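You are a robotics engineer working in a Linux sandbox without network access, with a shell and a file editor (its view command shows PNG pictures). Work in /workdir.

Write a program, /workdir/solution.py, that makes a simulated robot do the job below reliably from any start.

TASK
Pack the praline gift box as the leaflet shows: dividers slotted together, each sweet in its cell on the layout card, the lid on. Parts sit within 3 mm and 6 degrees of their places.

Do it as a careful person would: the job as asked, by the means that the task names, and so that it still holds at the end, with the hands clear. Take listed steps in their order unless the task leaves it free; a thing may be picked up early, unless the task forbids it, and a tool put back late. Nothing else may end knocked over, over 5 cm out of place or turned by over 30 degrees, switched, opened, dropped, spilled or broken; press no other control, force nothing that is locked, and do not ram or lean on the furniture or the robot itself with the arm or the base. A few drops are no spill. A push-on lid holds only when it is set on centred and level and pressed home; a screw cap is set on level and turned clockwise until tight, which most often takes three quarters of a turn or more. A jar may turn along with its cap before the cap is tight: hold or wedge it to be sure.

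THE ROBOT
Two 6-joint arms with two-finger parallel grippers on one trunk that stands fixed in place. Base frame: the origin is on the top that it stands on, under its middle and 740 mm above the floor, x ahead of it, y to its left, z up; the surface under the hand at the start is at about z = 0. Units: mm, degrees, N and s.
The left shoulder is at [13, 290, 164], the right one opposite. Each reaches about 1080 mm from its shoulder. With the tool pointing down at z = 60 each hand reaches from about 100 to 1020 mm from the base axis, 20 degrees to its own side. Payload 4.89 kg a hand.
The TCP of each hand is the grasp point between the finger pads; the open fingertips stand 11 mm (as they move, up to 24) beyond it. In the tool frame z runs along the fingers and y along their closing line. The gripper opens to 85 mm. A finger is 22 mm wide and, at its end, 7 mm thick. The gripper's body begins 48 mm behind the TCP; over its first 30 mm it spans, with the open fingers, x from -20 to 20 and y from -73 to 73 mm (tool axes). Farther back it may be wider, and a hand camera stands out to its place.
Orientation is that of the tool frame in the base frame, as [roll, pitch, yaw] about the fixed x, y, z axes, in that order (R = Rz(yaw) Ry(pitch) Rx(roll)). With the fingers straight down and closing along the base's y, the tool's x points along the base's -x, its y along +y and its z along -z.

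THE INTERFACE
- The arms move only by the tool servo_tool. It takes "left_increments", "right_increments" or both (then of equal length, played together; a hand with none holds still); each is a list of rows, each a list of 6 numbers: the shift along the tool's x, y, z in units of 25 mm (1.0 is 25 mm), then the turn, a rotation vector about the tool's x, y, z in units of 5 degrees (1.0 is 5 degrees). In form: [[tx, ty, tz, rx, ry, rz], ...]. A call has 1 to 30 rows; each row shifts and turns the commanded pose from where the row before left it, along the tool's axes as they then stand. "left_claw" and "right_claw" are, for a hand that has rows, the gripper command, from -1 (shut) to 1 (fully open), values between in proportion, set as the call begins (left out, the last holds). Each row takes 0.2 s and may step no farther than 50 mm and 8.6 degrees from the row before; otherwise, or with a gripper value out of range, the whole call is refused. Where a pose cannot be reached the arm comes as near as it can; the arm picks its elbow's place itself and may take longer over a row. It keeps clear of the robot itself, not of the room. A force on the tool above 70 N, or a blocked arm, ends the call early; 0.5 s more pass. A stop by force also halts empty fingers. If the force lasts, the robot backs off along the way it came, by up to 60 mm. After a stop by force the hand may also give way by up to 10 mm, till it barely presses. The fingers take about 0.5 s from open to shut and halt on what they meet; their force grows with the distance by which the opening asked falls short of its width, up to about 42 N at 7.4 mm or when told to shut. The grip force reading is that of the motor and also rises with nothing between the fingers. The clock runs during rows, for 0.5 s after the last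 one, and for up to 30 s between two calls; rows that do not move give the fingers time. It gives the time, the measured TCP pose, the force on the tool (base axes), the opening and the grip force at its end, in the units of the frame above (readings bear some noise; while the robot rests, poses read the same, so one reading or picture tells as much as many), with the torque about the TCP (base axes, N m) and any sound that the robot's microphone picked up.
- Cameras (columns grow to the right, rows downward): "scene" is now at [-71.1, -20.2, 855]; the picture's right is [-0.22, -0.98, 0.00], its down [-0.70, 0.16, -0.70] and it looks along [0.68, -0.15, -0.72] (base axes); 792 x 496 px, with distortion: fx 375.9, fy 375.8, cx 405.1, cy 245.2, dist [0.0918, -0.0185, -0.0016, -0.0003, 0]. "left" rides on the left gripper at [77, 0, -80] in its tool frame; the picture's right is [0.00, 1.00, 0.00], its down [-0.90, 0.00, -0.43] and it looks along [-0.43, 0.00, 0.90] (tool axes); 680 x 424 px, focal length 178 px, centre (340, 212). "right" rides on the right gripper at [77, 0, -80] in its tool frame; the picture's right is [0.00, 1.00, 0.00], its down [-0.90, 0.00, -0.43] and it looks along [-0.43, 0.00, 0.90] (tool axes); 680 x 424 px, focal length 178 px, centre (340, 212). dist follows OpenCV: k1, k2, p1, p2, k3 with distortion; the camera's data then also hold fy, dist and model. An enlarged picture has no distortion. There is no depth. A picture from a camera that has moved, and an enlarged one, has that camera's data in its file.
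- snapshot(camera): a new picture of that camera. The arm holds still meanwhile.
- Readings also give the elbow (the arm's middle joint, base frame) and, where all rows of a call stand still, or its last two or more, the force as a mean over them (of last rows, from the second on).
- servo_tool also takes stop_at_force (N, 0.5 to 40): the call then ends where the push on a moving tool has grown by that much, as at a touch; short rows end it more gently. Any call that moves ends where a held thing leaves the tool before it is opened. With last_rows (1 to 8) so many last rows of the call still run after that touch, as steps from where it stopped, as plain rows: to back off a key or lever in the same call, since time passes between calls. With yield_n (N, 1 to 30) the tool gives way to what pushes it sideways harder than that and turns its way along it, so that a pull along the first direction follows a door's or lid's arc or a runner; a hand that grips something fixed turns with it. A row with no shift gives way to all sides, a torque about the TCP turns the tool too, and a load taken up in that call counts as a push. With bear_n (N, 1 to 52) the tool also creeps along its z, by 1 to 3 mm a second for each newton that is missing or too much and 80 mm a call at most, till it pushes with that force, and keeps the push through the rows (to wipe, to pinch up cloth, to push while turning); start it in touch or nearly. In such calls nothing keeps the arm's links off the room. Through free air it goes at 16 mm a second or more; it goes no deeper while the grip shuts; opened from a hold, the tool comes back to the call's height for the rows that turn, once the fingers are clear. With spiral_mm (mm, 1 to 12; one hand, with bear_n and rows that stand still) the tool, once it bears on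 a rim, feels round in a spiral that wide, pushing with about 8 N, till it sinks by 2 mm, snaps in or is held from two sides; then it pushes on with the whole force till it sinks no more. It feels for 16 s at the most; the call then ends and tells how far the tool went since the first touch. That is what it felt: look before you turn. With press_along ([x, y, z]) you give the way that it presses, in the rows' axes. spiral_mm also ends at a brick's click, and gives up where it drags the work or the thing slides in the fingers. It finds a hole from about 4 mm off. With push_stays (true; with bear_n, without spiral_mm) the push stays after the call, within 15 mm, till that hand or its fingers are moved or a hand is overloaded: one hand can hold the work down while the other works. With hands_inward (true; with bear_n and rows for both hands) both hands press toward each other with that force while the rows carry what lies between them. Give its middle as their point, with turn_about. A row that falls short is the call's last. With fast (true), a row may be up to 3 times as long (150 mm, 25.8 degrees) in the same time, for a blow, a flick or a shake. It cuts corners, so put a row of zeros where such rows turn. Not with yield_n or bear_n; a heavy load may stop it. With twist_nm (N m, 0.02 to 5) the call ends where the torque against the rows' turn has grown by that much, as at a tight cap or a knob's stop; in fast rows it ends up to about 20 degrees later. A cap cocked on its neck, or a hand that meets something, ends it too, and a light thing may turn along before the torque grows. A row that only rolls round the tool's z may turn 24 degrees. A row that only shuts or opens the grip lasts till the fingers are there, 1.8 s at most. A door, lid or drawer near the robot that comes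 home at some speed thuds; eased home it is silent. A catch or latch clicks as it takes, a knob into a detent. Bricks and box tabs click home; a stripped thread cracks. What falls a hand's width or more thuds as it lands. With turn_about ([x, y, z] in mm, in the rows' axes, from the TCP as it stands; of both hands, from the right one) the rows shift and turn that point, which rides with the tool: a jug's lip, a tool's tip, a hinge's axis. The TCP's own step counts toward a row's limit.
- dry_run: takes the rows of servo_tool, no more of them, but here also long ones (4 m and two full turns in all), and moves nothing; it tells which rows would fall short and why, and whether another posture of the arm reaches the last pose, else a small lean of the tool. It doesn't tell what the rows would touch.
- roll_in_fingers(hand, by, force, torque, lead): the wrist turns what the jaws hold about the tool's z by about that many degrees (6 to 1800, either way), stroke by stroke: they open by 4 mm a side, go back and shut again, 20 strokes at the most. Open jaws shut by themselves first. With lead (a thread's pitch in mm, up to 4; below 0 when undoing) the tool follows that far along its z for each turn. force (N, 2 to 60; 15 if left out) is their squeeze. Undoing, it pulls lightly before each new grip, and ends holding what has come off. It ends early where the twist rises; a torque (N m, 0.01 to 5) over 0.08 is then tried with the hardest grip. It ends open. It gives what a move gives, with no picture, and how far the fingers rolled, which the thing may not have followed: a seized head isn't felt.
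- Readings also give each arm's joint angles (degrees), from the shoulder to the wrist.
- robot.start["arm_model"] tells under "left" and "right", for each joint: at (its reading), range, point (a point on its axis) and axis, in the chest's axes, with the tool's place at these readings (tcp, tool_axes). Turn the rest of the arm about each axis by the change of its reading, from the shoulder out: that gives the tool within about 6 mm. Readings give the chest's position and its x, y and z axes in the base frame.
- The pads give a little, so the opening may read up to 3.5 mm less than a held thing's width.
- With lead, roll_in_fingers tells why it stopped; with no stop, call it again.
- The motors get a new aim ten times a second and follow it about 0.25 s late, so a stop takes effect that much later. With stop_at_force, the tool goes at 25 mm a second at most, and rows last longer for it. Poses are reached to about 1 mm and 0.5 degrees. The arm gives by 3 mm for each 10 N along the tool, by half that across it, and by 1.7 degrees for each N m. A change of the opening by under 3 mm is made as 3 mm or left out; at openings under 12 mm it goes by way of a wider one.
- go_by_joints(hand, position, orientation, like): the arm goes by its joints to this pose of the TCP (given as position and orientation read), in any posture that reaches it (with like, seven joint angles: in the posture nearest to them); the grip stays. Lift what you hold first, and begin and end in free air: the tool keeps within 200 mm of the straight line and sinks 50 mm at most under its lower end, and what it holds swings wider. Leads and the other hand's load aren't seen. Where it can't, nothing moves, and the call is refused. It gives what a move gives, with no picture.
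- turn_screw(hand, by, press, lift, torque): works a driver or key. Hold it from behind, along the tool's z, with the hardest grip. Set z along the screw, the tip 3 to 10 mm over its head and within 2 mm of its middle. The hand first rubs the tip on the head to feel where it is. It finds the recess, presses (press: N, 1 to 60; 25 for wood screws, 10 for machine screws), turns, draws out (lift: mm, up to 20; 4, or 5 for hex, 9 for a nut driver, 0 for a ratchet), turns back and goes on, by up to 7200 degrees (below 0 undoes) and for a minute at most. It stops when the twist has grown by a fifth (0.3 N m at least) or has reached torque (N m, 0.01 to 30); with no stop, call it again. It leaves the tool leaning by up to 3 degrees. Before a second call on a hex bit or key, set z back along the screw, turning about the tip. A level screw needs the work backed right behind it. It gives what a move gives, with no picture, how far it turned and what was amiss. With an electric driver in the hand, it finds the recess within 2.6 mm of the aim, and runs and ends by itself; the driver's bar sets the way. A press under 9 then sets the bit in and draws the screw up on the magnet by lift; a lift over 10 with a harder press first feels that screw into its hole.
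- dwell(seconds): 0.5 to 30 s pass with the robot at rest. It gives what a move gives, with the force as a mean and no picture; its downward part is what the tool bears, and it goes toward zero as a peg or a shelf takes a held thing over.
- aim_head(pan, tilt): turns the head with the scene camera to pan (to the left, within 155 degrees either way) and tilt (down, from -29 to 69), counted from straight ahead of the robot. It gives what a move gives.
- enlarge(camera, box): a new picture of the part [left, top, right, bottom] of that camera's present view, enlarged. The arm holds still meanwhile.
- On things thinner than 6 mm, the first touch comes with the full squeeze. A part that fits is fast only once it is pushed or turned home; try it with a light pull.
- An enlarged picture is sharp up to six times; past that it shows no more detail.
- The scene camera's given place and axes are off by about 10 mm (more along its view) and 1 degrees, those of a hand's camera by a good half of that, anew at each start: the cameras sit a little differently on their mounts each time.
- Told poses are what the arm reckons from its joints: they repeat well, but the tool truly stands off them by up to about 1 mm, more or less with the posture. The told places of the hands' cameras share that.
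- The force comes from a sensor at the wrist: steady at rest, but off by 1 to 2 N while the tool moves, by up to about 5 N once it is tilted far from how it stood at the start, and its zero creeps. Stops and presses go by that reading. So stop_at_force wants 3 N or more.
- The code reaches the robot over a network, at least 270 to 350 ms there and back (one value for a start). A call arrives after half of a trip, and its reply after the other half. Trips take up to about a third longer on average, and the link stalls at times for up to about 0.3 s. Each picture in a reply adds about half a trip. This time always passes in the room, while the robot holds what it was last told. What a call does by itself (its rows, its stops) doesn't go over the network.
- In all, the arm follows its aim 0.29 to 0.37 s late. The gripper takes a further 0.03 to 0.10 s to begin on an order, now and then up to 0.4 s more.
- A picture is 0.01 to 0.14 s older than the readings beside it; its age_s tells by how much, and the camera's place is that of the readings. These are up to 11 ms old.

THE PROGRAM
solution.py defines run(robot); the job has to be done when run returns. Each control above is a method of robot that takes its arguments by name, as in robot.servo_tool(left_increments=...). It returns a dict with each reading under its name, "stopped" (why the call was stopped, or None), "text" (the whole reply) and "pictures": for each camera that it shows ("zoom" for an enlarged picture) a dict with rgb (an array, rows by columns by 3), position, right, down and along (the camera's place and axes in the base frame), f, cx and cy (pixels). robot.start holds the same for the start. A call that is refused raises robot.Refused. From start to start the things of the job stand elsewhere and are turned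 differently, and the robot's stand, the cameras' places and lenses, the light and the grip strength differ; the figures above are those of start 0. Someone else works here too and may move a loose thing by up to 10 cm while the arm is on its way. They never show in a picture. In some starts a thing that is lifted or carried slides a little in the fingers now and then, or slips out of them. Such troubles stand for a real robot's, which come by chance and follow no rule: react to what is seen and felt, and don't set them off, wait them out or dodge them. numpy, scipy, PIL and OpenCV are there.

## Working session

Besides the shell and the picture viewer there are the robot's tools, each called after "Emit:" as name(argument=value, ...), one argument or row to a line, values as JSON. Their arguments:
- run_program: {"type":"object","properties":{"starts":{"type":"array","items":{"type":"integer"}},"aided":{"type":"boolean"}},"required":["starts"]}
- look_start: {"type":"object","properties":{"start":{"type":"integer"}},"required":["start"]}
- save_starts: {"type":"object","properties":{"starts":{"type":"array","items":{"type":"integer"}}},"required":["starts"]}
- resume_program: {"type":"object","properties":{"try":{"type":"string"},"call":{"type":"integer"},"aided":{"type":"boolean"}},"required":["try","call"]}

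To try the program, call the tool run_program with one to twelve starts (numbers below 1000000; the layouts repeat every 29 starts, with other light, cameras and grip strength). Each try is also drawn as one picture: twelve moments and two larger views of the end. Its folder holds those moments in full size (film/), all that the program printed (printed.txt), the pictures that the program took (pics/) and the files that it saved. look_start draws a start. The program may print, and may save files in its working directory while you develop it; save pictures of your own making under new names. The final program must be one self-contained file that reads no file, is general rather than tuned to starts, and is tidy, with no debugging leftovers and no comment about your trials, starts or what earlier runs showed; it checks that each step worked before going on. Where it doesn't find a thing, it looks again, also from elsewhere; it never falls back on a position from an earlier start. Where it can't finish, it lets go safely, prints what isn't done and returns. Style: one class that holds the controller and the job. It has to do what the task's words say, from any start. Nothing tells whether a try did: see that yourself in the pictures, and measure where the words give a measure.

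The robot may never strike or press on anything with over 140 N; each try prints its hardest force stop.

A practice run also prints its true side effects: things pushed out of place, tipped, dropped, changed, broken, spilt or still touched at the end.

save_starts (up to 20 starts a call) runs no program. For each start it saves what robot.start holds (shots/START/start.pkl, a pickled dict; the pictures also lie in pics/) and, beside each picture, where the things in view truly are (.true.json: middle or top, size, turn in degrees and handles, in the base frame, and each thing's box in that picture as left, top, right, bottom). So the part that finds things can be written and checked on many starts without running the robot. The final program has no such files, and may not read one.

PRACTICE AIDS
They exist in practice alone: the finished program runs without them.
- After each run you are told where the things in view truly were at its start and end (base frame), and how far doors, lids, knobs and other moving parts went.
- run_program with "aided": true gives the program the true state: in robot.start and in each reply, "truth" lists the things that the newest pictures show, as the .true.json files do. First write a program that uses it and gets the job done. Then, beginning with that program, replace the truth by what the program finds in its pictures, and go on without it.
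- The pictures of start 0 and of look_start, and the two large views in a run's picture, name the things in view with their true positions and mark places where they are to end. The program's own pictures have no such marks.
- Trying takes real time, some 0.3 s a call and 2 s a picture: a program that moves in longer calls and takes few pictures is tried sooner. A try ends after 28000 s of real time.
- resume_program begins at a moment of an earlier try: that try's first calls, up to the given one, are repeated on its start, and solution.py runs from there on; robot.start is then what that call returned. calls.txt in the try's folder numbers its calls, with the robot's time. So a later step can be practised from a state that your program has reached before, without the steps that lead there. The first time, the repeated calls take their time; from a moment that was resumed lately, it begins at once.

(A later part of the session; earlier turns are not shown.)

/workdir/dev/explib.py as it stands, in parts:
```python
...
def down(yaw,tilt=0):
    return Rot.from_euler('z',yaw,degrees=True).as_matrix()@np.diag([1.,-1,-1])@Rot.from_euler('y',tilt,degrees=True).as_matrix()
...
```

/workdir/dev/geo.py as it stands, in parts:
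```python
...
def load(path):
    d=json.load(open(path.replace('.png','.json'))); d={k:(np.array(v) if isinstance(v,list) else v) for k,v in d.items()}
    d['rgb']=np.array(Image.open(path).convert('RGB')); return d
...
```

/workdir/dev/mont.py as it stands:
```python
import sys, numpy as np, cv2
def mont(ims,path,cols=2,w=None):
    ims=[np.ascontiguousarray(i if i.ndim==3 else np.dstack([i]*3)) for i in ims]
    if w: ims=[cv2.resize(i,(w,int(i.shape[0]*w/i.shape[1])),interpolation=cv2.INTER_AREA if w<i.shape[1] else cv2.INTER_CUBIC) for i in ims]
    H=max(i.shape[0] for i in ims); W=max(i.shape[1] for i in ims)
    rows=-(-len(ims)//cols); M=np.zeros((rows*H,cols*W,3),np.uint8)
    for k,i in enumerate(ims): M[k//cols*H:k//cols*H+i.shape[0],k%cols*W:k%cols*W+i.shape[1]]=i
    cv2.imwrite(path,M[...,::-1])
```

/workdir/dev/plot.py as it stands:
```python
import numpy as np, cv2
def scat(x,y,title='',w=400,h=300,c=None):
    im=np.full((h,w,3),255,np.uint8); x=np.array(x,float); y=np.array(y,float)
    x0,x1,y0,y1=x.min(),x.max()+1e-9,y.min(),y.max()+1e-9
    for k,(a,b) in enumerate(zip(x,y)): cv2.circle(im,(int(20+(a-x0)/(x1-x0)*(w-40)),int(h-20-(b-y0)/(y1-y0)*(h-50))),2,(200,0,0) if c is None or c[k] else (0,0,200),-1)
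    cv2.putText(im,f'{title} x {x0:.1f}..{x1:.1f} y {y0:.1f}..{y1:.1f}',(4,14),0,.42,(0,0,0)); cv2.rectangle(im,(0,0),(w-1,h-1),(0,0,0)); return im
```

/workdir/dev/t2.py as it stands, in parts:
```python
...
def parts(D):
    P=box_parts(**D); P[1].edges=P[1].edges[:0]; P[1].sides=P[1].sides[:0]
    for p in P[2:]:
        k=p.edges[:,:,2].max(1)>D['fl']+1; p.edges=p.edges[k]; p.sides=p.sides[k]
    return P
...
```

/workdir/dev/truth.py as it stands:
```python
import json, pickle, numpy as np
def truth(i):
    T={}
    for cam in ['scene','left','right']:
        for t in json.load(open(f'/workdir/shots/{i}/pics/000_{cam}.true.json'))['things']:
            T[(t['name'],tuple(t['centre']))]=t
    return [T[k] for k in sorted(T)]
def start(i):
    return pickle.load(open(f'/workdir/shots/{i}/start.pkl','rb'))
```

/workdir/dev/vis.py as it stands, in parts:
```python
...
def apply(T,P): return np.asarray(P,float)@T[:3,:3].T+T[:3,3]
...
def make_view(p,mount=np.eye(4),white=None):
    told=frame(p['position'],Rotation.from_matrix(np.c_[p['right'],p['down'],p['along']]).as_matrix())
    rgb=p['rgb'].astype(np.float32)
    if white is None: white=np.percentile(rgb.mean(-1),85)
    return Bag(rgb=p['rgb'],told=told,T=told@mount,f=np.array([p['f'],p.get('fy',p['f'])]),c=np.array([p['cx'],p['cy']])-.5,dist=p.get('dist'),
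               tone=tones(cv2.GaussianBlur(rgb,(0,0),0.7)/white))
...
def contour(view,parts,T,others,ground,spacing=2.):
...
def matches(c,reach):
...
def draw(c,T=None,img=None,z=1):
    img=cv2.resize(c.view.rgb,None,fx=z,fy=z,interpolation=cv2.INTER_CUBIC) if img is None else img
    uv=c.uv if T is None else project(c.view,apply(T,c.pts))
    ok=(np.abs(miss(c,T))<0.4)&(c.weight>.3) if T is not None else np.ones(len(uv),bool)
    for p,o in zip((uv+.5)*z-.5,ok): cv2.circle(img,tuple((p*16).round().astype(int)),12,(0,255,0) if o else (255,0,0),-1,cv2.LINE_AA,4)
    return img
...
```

View /workdir/dev/a.png

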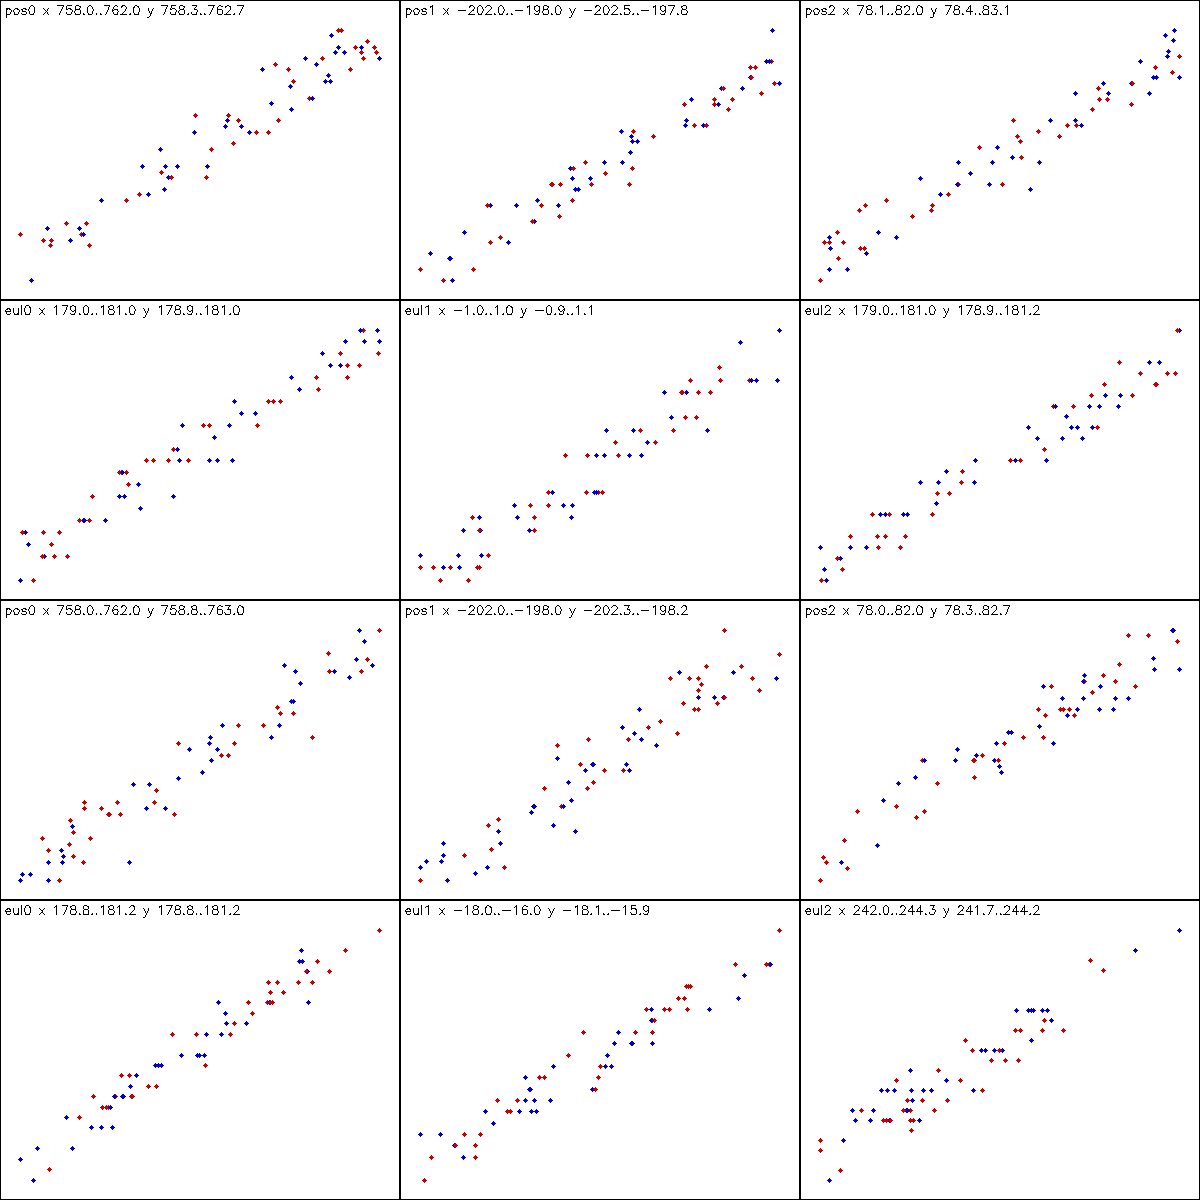

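```bash
cd /workdir/dev; python3 -c "
import pickle,glob,numpy as np
np.set_printoptions(precision=2, suppress=True, linewidth=200)
from scipy.spatial.transform import Rotation as Rot
from plot import *; from mont import *
L=pickle.load(open('../runs/009_start1/log.pkl','rb'))
ims=[]
M=lambda l:Rot.from_euler('xyz',l[3],degrees=True)
for S in (L[3:73],L[74:]):
    dp=np.array([b[2]-a[2] for a,b in zip(S,S[1:])]); dt=np.array([M(a).inv().apply(b[2]-a[2]) for a,b in zip(S,S[1:])])
    dr=np.array([(M(b)*M(a).inv()).as_rotvec(degrees=True) for a,b in zip(S,S[1:])]); drt=np.array([(M(a).inv()*M(b)).as_rotvec(degrees=True) for a,b in zip(S,S[1:])])
    dj=np.array([b[4]-a[4] for a,b in zip(S,S[1:])])
    for n,d,q in (('dp',dp,1),('dt',dt,1),('dr',dr,.5),('drt',drt,.5)):
        print(n,np.abs(np.exp(2j*np.pi*d/q).mean(0)))
    e=np.array([l[2]-l[0] for l in S]); er=np.array([(M(l)*Rot.from_matrix(l[1]).inv()).as_rotvec(degrees=True) for l in S])
    print('err',e.mean(0),e.std(0),np.abs(e-e.mean(0)).max(0),er.mean(0),er.std(0),np.abs(er-er.mean(0)).max(0))
    print('lag1',[np.corrcoef(e[1:,a],e[:-1,a])[0,1].round(2) for a in range(3)])
    print(np.c_[dp,dr][:12])
"
```

```text
dp [0.15 0.14 0.37]
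dt [0.15 0.15 0.37]
dr [0.75 0.78 0.64]
drt [0.75 0.78 0.64]
err [ 0.61 -0.41  0.66] [0.31 0.27 0.31] [0.7  0.72 0.92] [-0.04  0.   -0.  ] [0.14 0.15 0.14] [0.29 0.29 0.25]
lag1 [np.float64(0.03), np.float64(0.06), np.float64(0.0)]
[[ 0.2   1.9   2.2   1.6  -0.   -2.01]
 [ 0.7  -2.8  -0.1  -1.5   0.01  1.11]
 [-2.1   1.   -2.2  -0.    0.    0.5 ]
 [ 1.3  -0.1   3.1   1.5   0.01 -0.01]
 [-0.1   0.4  -3.2  -0.5  -0.6  -1.  ]
 [ 0.    1.8   3.2  -0.5   0.5   0.1 ]
 [-0.2  -2.2  -2.    1.   -1.    0.5 ]
 [-1.5   2.2   1.9  -1.19  1.41 -1.  ]
 [ 0.6  -3.4  -1.2   0.88 -1.21 -0.  ]
 [ 0.1   1.2  -2.3  -0.    0.    1.1 ]
 [-1.    2.1   1.4  -1.1   0.59  0.5 ]
 [ 1.4   0.6   0.9   0.5   0.01  0.5 ]]
dp [0.33 0.26 0.11]
dt [0.05 0.05 0.04]
dr [0.7  0.63 0.67]
drt [0.1  0.12 0.14]
err [ 0.81 -0.42  0.61] [0.31 0.34 0.31] [0.93 0.85 0.63] [-0.05 -0.08 -0.03] [0.12 0.13 0.16] [0.29 0.27 0.33]
lag1 [np.float64(0.07), np.float64(-0.06), np.float64(0.03)]
[[ 0.2   2.   -1.8   1.11 -0.03  0.05]
 [-0.2  -1.    2.   -0.49 -0.07 -0.61]
 [-1.2   1.5  -0.2  -0.59  1.05  0.49]
 [ 0.8  -0.3  -0.9   0.59 -1.48 -0.47]
 [ 0.9   0.    0.9  -0.09  0.48  0.48]
 [ 1.3  -1.   -2.4   1.06  0.96 -1.11]
 [-3.5   0.5   3.   -0.63 -1.62  0.01]
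 [ 1.1   0.5  -2.3  -1.01  0.86  0.41]
 [-1.1  -0.2   2.2   0.53 -0.49  0.06]
 [ 0.9  -0.9  -0.9   0.04  0.52  0.95]
 [ 0.5   0.3  -0.1   0.45 -0.44 -1.04]
 [ 0.1   0.6   0.2  -0.54  0.49  1.64]]
```

```bash
cd /workdir/dev
cat > t3.py <<'E'
from t2 import *
T,M=pickle.load(open('cal7.pkl','rb'))
ims=[]
B=parts(D)
for l in L:
    if l['tag']=='guide':
        v=make_view(l['pic'],M); c=matches(contour(v,B,T,(),(.8,.72,.52),.5),.6); ims.append(draw(c,T))
for k,l in enumerate(L):
    if l['tag']=='rack': ims.append(l['pic']['rgb'])
mont(ims,'a.png')
mont([l['pic']['rgb'] for l in L if l['tag']=='lid']+[l['pic']['rgb'] for l in L if l['tag']=='sweets'][:7:2],'b.png',3,520)
E
python3 t3.py
```

```text
(no output)
```

View /workdir/dev/a.png

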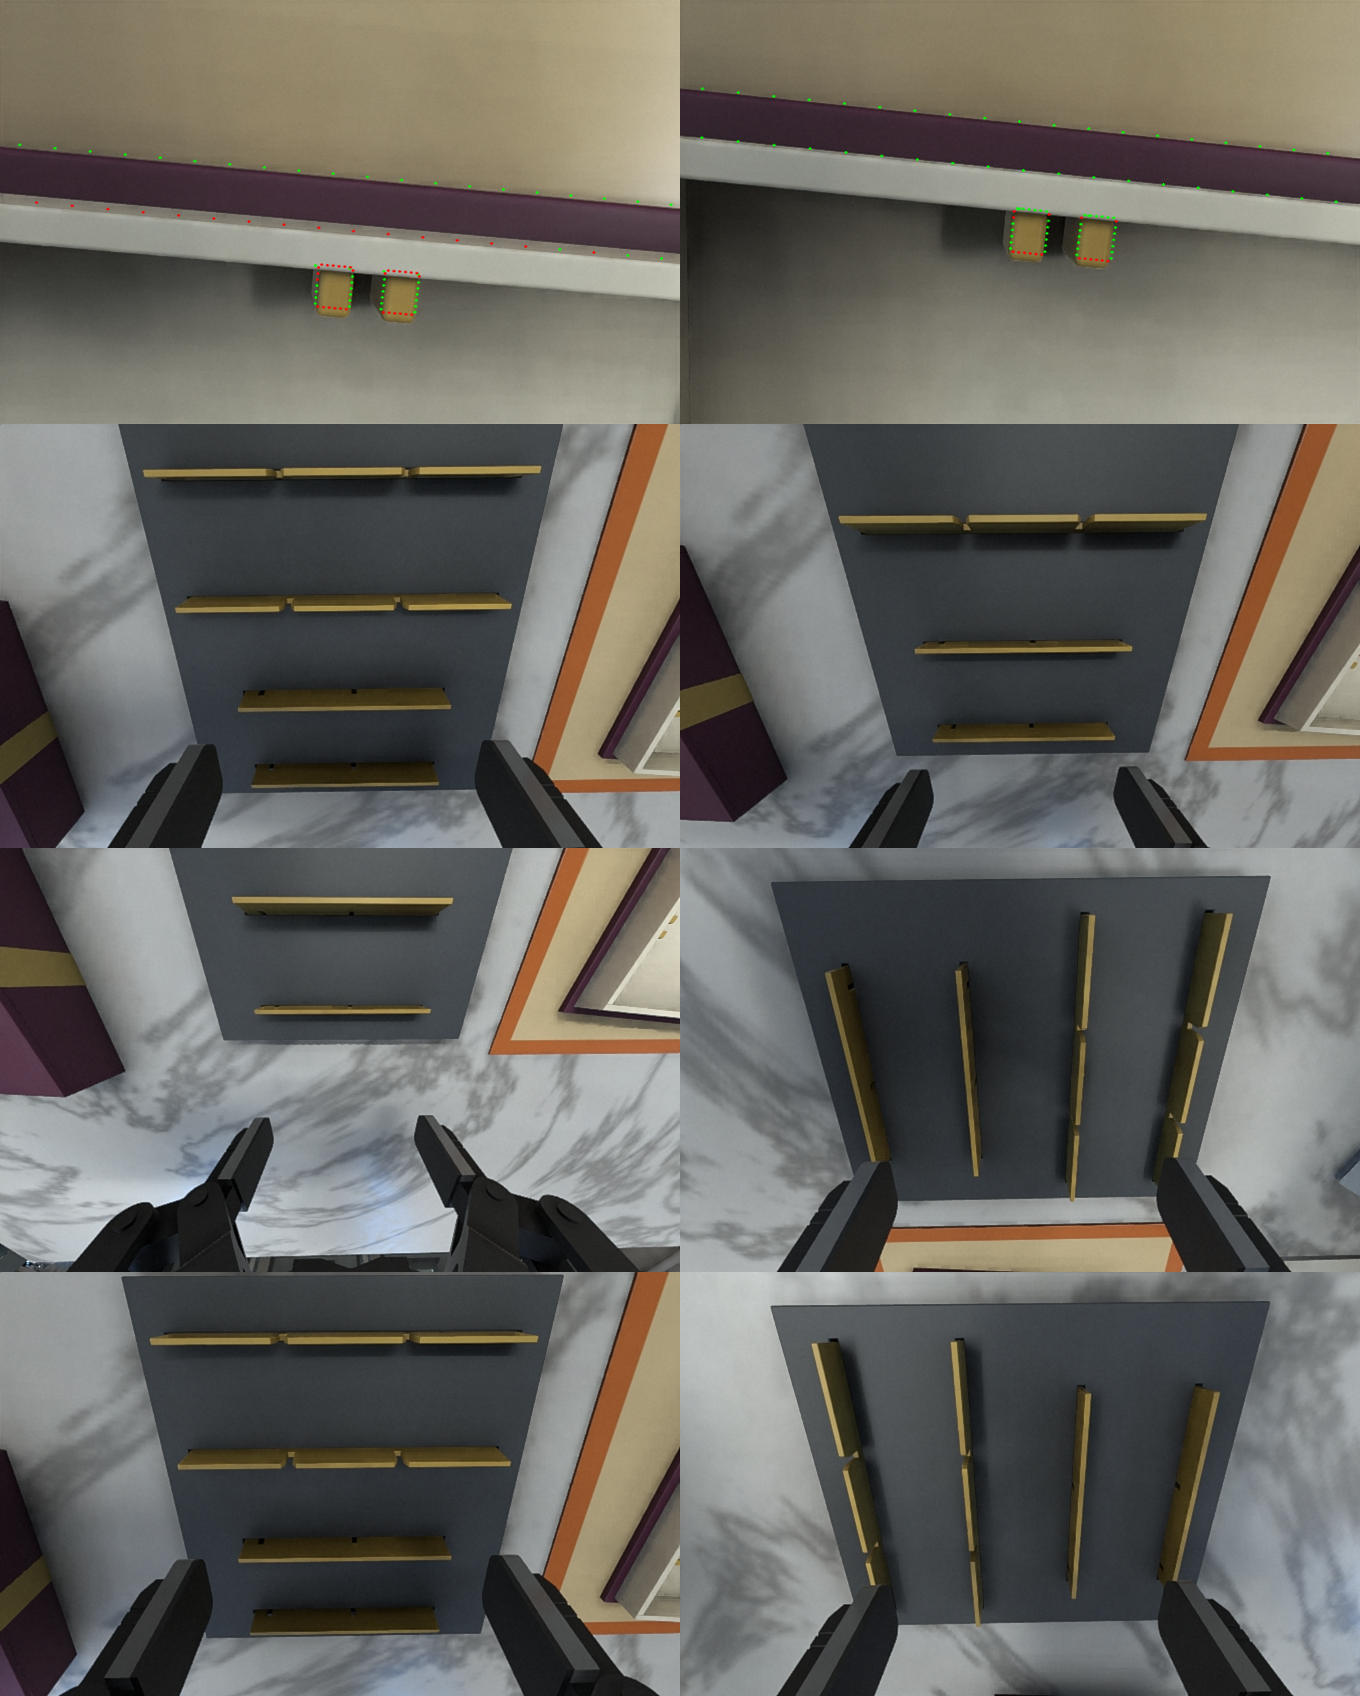

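View /workdir/dev/b.png

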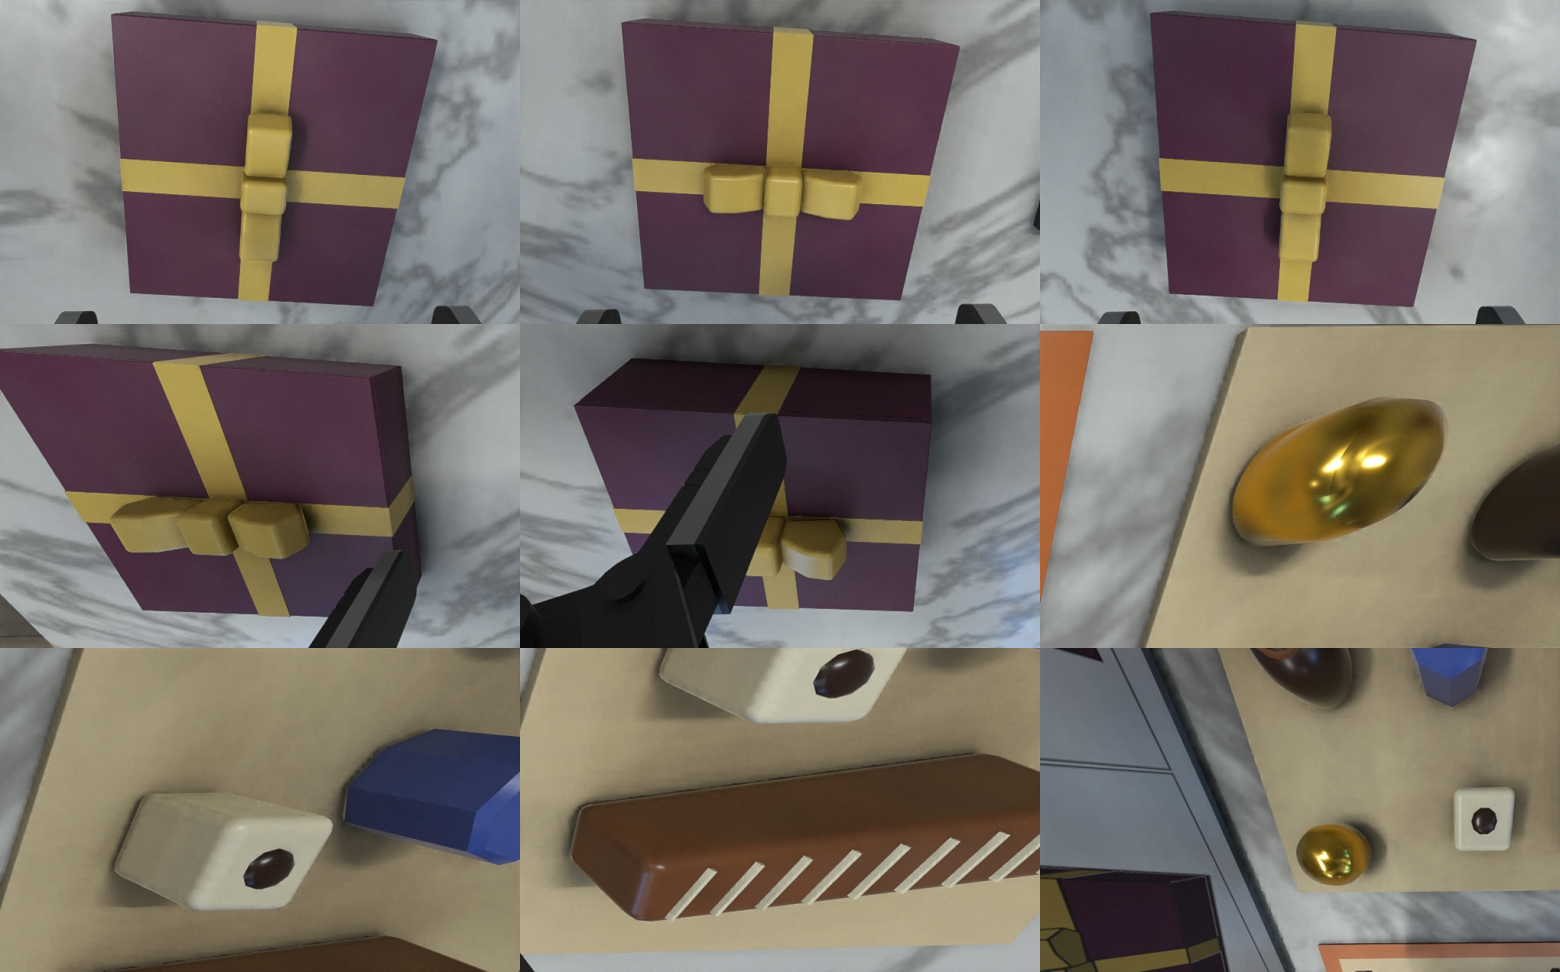

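```bash
cd /workdir && ls -la . dev runs && cat dev/explib.py && cat dev/kin.py
```

```text
.:
total 36
drwxr-xr-x  7 agent agent 4096 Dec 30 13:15 .
drwxr-xr-x 22 root  root  4096 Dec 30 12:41 ..
drwxr-xr-x  2 agent agent 4096 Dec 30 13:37 dev
drwxr-xr-x  2 agent agent 4096 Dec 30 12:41 pics
drwxr-xr-x  9 agent agent 4096 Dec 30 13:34 runs
drwxr-xr-x 31 agent agent 4096 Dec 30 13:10 shots
-rw-r--r--  1 agent agent 3205 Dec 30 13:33 solution.py
drwxr-xr-x  3 agent agent 4096 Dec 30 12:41 start0

dev:
total 23032
drwxr-xr-x 2 agent agent    4096 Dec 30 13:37 .
drwxr-xr-x 7 agent agent    4096 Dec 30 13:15 ..
-rw-r--r-- 1 agent agent 2711532 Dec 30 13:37 a.png
-rw-r--r-- 1 agent agent 1684193 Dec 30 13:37 b.png
-rw-r--r-- 1 agent agent     440 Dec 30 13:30 cal7.pkl
-rw-r--r-- 1 agent agent    1035 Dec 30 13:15 e1.py
-rw-r--r-- 1 agent agent    2849 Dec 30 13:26 e2.py
-rw-r--r-- 1 agent agent     687 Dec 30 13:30 e3.py
-rw-r--r-- 1 agent agent     983 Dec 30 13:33 e4.py
-rw-r--r-- 1 agent agent    2222 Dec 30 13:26 explib.py
-rw-r--r-- 1 agent agent    1534 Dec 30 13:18 geo.py
-rw-r--r-- 1 agent agent    2861 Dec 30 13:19 kin.py
-rw-r--r-- 1 agent agent    1073 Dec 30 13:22 lidreach.py
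-rw-r--r-- 1 agent agent 3568024 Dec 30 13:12 m0.png
-rw-r--r-- 1 agent agent 5048259 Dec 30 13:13 m12.png
-rw-r--r-- 1 agent agent 3623013 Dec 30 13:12 m18.png
-rw-r--r-- 1 agent agent 3104664 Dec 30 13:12 m24.png
-rw-r--r-- 1 agent agent 3751825 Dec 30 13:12 m6.png
-rw-r--r-- 1 agent agent     552 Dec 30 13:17 mont.py
-rw-r--r-- 1 agent agent     522 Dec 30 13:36 plot.py
-rw-r--r-- 1 agent agent     522 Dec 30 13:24 t1.py
-rw-r--r-- 1 agent agent    1415 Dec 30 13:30 t2.py
-rw-r--r-- 1 agent agent     437 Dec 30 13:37 t3.py
-rw-r--r-- 1 agent agent     355 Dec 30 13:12 truth.py
-rw-r--r-- 1 agent agent    8842 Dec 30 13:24 vis.py

runs:
total 36
drwxr-xr-x 9 agent agent 4096 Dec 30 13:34 .
drwxr-xr-x 7 agent agent 4096 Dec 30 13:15 ..
drwxr-xr-x 3 agent agent 4096 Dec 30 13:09 002_start1
drwxr-xr-x 4 agent agent 4096 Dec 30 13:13 004_start1
drwxr-xr-x 4 agent agent 4096 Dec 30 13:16 005_start1
drwxr-xr-x 4 agent agent 4096 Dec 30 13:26 006_start1
drwxr-xr-x 4 agent agent 4096 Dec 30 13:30 007_start1
drwxr-xr-x 4 agent agent 4096 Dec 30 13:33 008_start1
drwxr-xr-x 4 agent agent 4096 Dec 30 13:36 009_start1
import numpy as np, pickle, cv2
from scipy.spatial.transform import Rotation as Rot
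np.set_printoptions(precision=2, suppress=True, linewidth=200)
def Rof(o): return Rot.from_euler('xyz',o,degrees=True).as_matrix()
def down(yaw,tilt=0):
    return Rot.from_euler('z',yaw,degrees=True).as_matrix()@np.diag([1.,-1,-1])@Rot.from_euler('y',tilt,degrees=True).as_matrix()
class X:
    def __init__(s,robot):
        s.r=robot; s.last=robot.start; s.log=[]
        s.cmd={h:(np.array(s.last[h+'_position'],float),Rof(s.last[h+'_orientation'])) for h in('left','right')}
    def pose(s,h): return np.array(s.last[h+'_position'],float),Rof(s.last[h+'_orientation'])
    def sync(s,h): s.cmd[h]=s.pose(h)
    def go(s,h,p,R=None,step=40,claw=None,extra=0,**kw):
        p0,R0=s.pose(h); p=np.array(p,float); R=s.cmd[h][1] if R is None else R
        rv=Rot.from_matrix(R0.T@R).as_rotvec(degrees=True)
        n=max(1,int(np.ceil(max(np.linalg.norm(p-p0)/step,np.linalg.norm(rv)/8))))
        rows=[]
        for k in range(n):
            Rk=R0@Rot.from_rotvec(rv*k/n,degrees=True).as_matrix()
            rows.append(list(map(float,np.r_[Rk.T@(p-p0)/n/25,rv/n/5])))
        rows+=[[0.]*6]*extra
        if claw is not None: kw[h+'_claw']=claw
        while rows:
            s.last=s.r.servo_tool(**{h+'_increments':rows[:30]},**kw); rows=rows[30:]
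            if s.last['stopped']: break
        s.cmd[h]=(p,R)
        q,Q=s.pose(h)
        print(h,'t',s.last['clock'],'want',p,'err',q-p,Rot.from_matrix(Q@R.T).as_rotvec(degrees=True),'F',s.last[h+'_force'],'gap',s.last[h+'_finger_gap'],s.last[h+'_grip_force'],'stop',s.last['stopped'],list(s.last.get('pictures',{})))
        return s.last
    def pic(s,h,box=None,tag=''):
        s.last=s.r.dwell(seconds=0.5)
        r=s.r.enlarge(camera=h,box=box) if box else s.r.snapshot(camera=h)
        p=r['pictures']['zoom' if box else h]
        s.log.append(dict(tag=tag,cam=h,box=box,pic=p,left=s.pose('left'),right=s.pose('right'),truth=r.get('truth'),gap={k:s.last[k+'_finger_gap'] for k in('left','right')}))
        return p
    def save(s): pickle.dump(s.log,open('log.pkl','wb'))
    def true(s,name,r=None): return [t for t in (r or s.r.start)['truth'] if t['name']==name]
import numpy as np
from scipy.spatial.transform import Rotation as Rot
from truth import *
Z=np.array([0,0,1.])
def pose(yaw,tilt=0):
    return Rot.from_euler('z',yaw,degrees=True).as_matrix()@np.diag([1.,-1,-1])@Rot.from_euler('y',tilt,degrees=True).as_matrix()
def posture(hand,p,R):
    s=1 if hand=='right' else -1
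    B=np.array([60,-420*s,164.]); z=R[:,2]
    W=p-242*z; d=W-B; r=np.hypot(*d[:2])
    if r<140: return None
    phi=np.arctan2(d[1],d[0])-np.arcsin(s*134/r)
    e=np.array([np.cos(phi),np.sin(phi),0]); n=np.array([-e[1],e[0],0])
    a5=np.cross(z,n); a5/=np.linalg.norm(a5)
    W2=W-100*a5; rr=(W2-B)@e; h=W2[2]-B[2]; D=np.hypot(rr,h)
    if D>812 or D<125: return None
    a=np.arctan2(h,rr)+np.arccos((425**2+D*D-392**2)/(2*425*D))
    E=B+425*(np.cos(a)*e+np.sin(a)*Z); W1=W2-s*127*n
    psi=np.degrees(np.arctan2(np.cross(a5,-R[:,0])@z,-a5@R[:,0]))
    caps=[(B+s*138*n,E+s*138*n,55),(E+s*140*n,E+s*15*n,62),(E+s*7*n,W1,45),(W1,W2,45),(W2-20*a5,W,45),(W-15*z,p-85*z,45),(p-35*z+55*R[:,1],p-35*z-55*R[:,1],22),(p-95*z+77*R[:,0],p-95*z+50*R[:,0],30)]
    return caps,psi,D,90-np.degrees(a)
def stands(T):
    out=[]
    for t in T:
        if t['name'] in('praline leaflet','layout card'):
            a=np.radians(t['yaw']); u=np.array([np.cos(a),np.sin(a),0]); v=np.array([-u[1],u[0],0])
            o=np.r_[t['centre'][:2],0]-v*t['size'][1]/2; H=t['size'][2]
            out.append((o,u,v*.5+Z*.866,t['size'][0]/2,H/.866))
    return out
def clear(caps,S):
    best=(1e9,-1)
    for k,(a,b,r) in enumerate(caps):
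        P=a+np.linspace(0,1,20)[:,None]*(b-a)
        for o,u,w,hw,L in S:
            q=o+np.clip((P-o)@u,-hw,hw)[:,None]*u+np.clip((P-o)@w,0,L)[:,None]*w
            best=min(best,(np.linalg.norm(P-q,axis=1).min()-r,k))
    return best
if __name__=='__main__':
  for i in range(29):
    T=truth(i); S=stands(T)
    for hand in (['right'] if i in(0,1,2,4,7,8,11,12,13,15,21,23) else ['left']):
        line=f'{i} {hand[0]} '
        for t in T:
            if t['name'] in('praline leaflet','layout card','stamp leaflet'): continue
            p=np.r_[t['centre'][:2],62 if 'lid' in t['name'] else 40]
            yaws=[t['yaw'],t['yaw']+180] if ('praline' not in t['name']) else np.arange(0,360,45)+t['yaw']
            res=None
            for tilt in (0,5,10,15,20,25,30,35,40,45,50,55,60,65,70):
                for y in yaws:
                    for sg in (1,-1):
                        o=posture(hand,p,pose(y,sg*tilt))
                        if o and abs(o[1])<170:
                            c=clear(o[0],S)
                            if c[0]>25 and (res is None or c[0]>res[1]): res=(tilt,c[0],c[1])
                if res: break
            if res is None: line+=f" {t['name'][:7]}:NO"
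            elif res[0]>0 or res[1]<50: line+=f" {t['name'][:7]}:{res[0]}deg/{res[1]:.0f}/{res[2]}"
        print(line)
```

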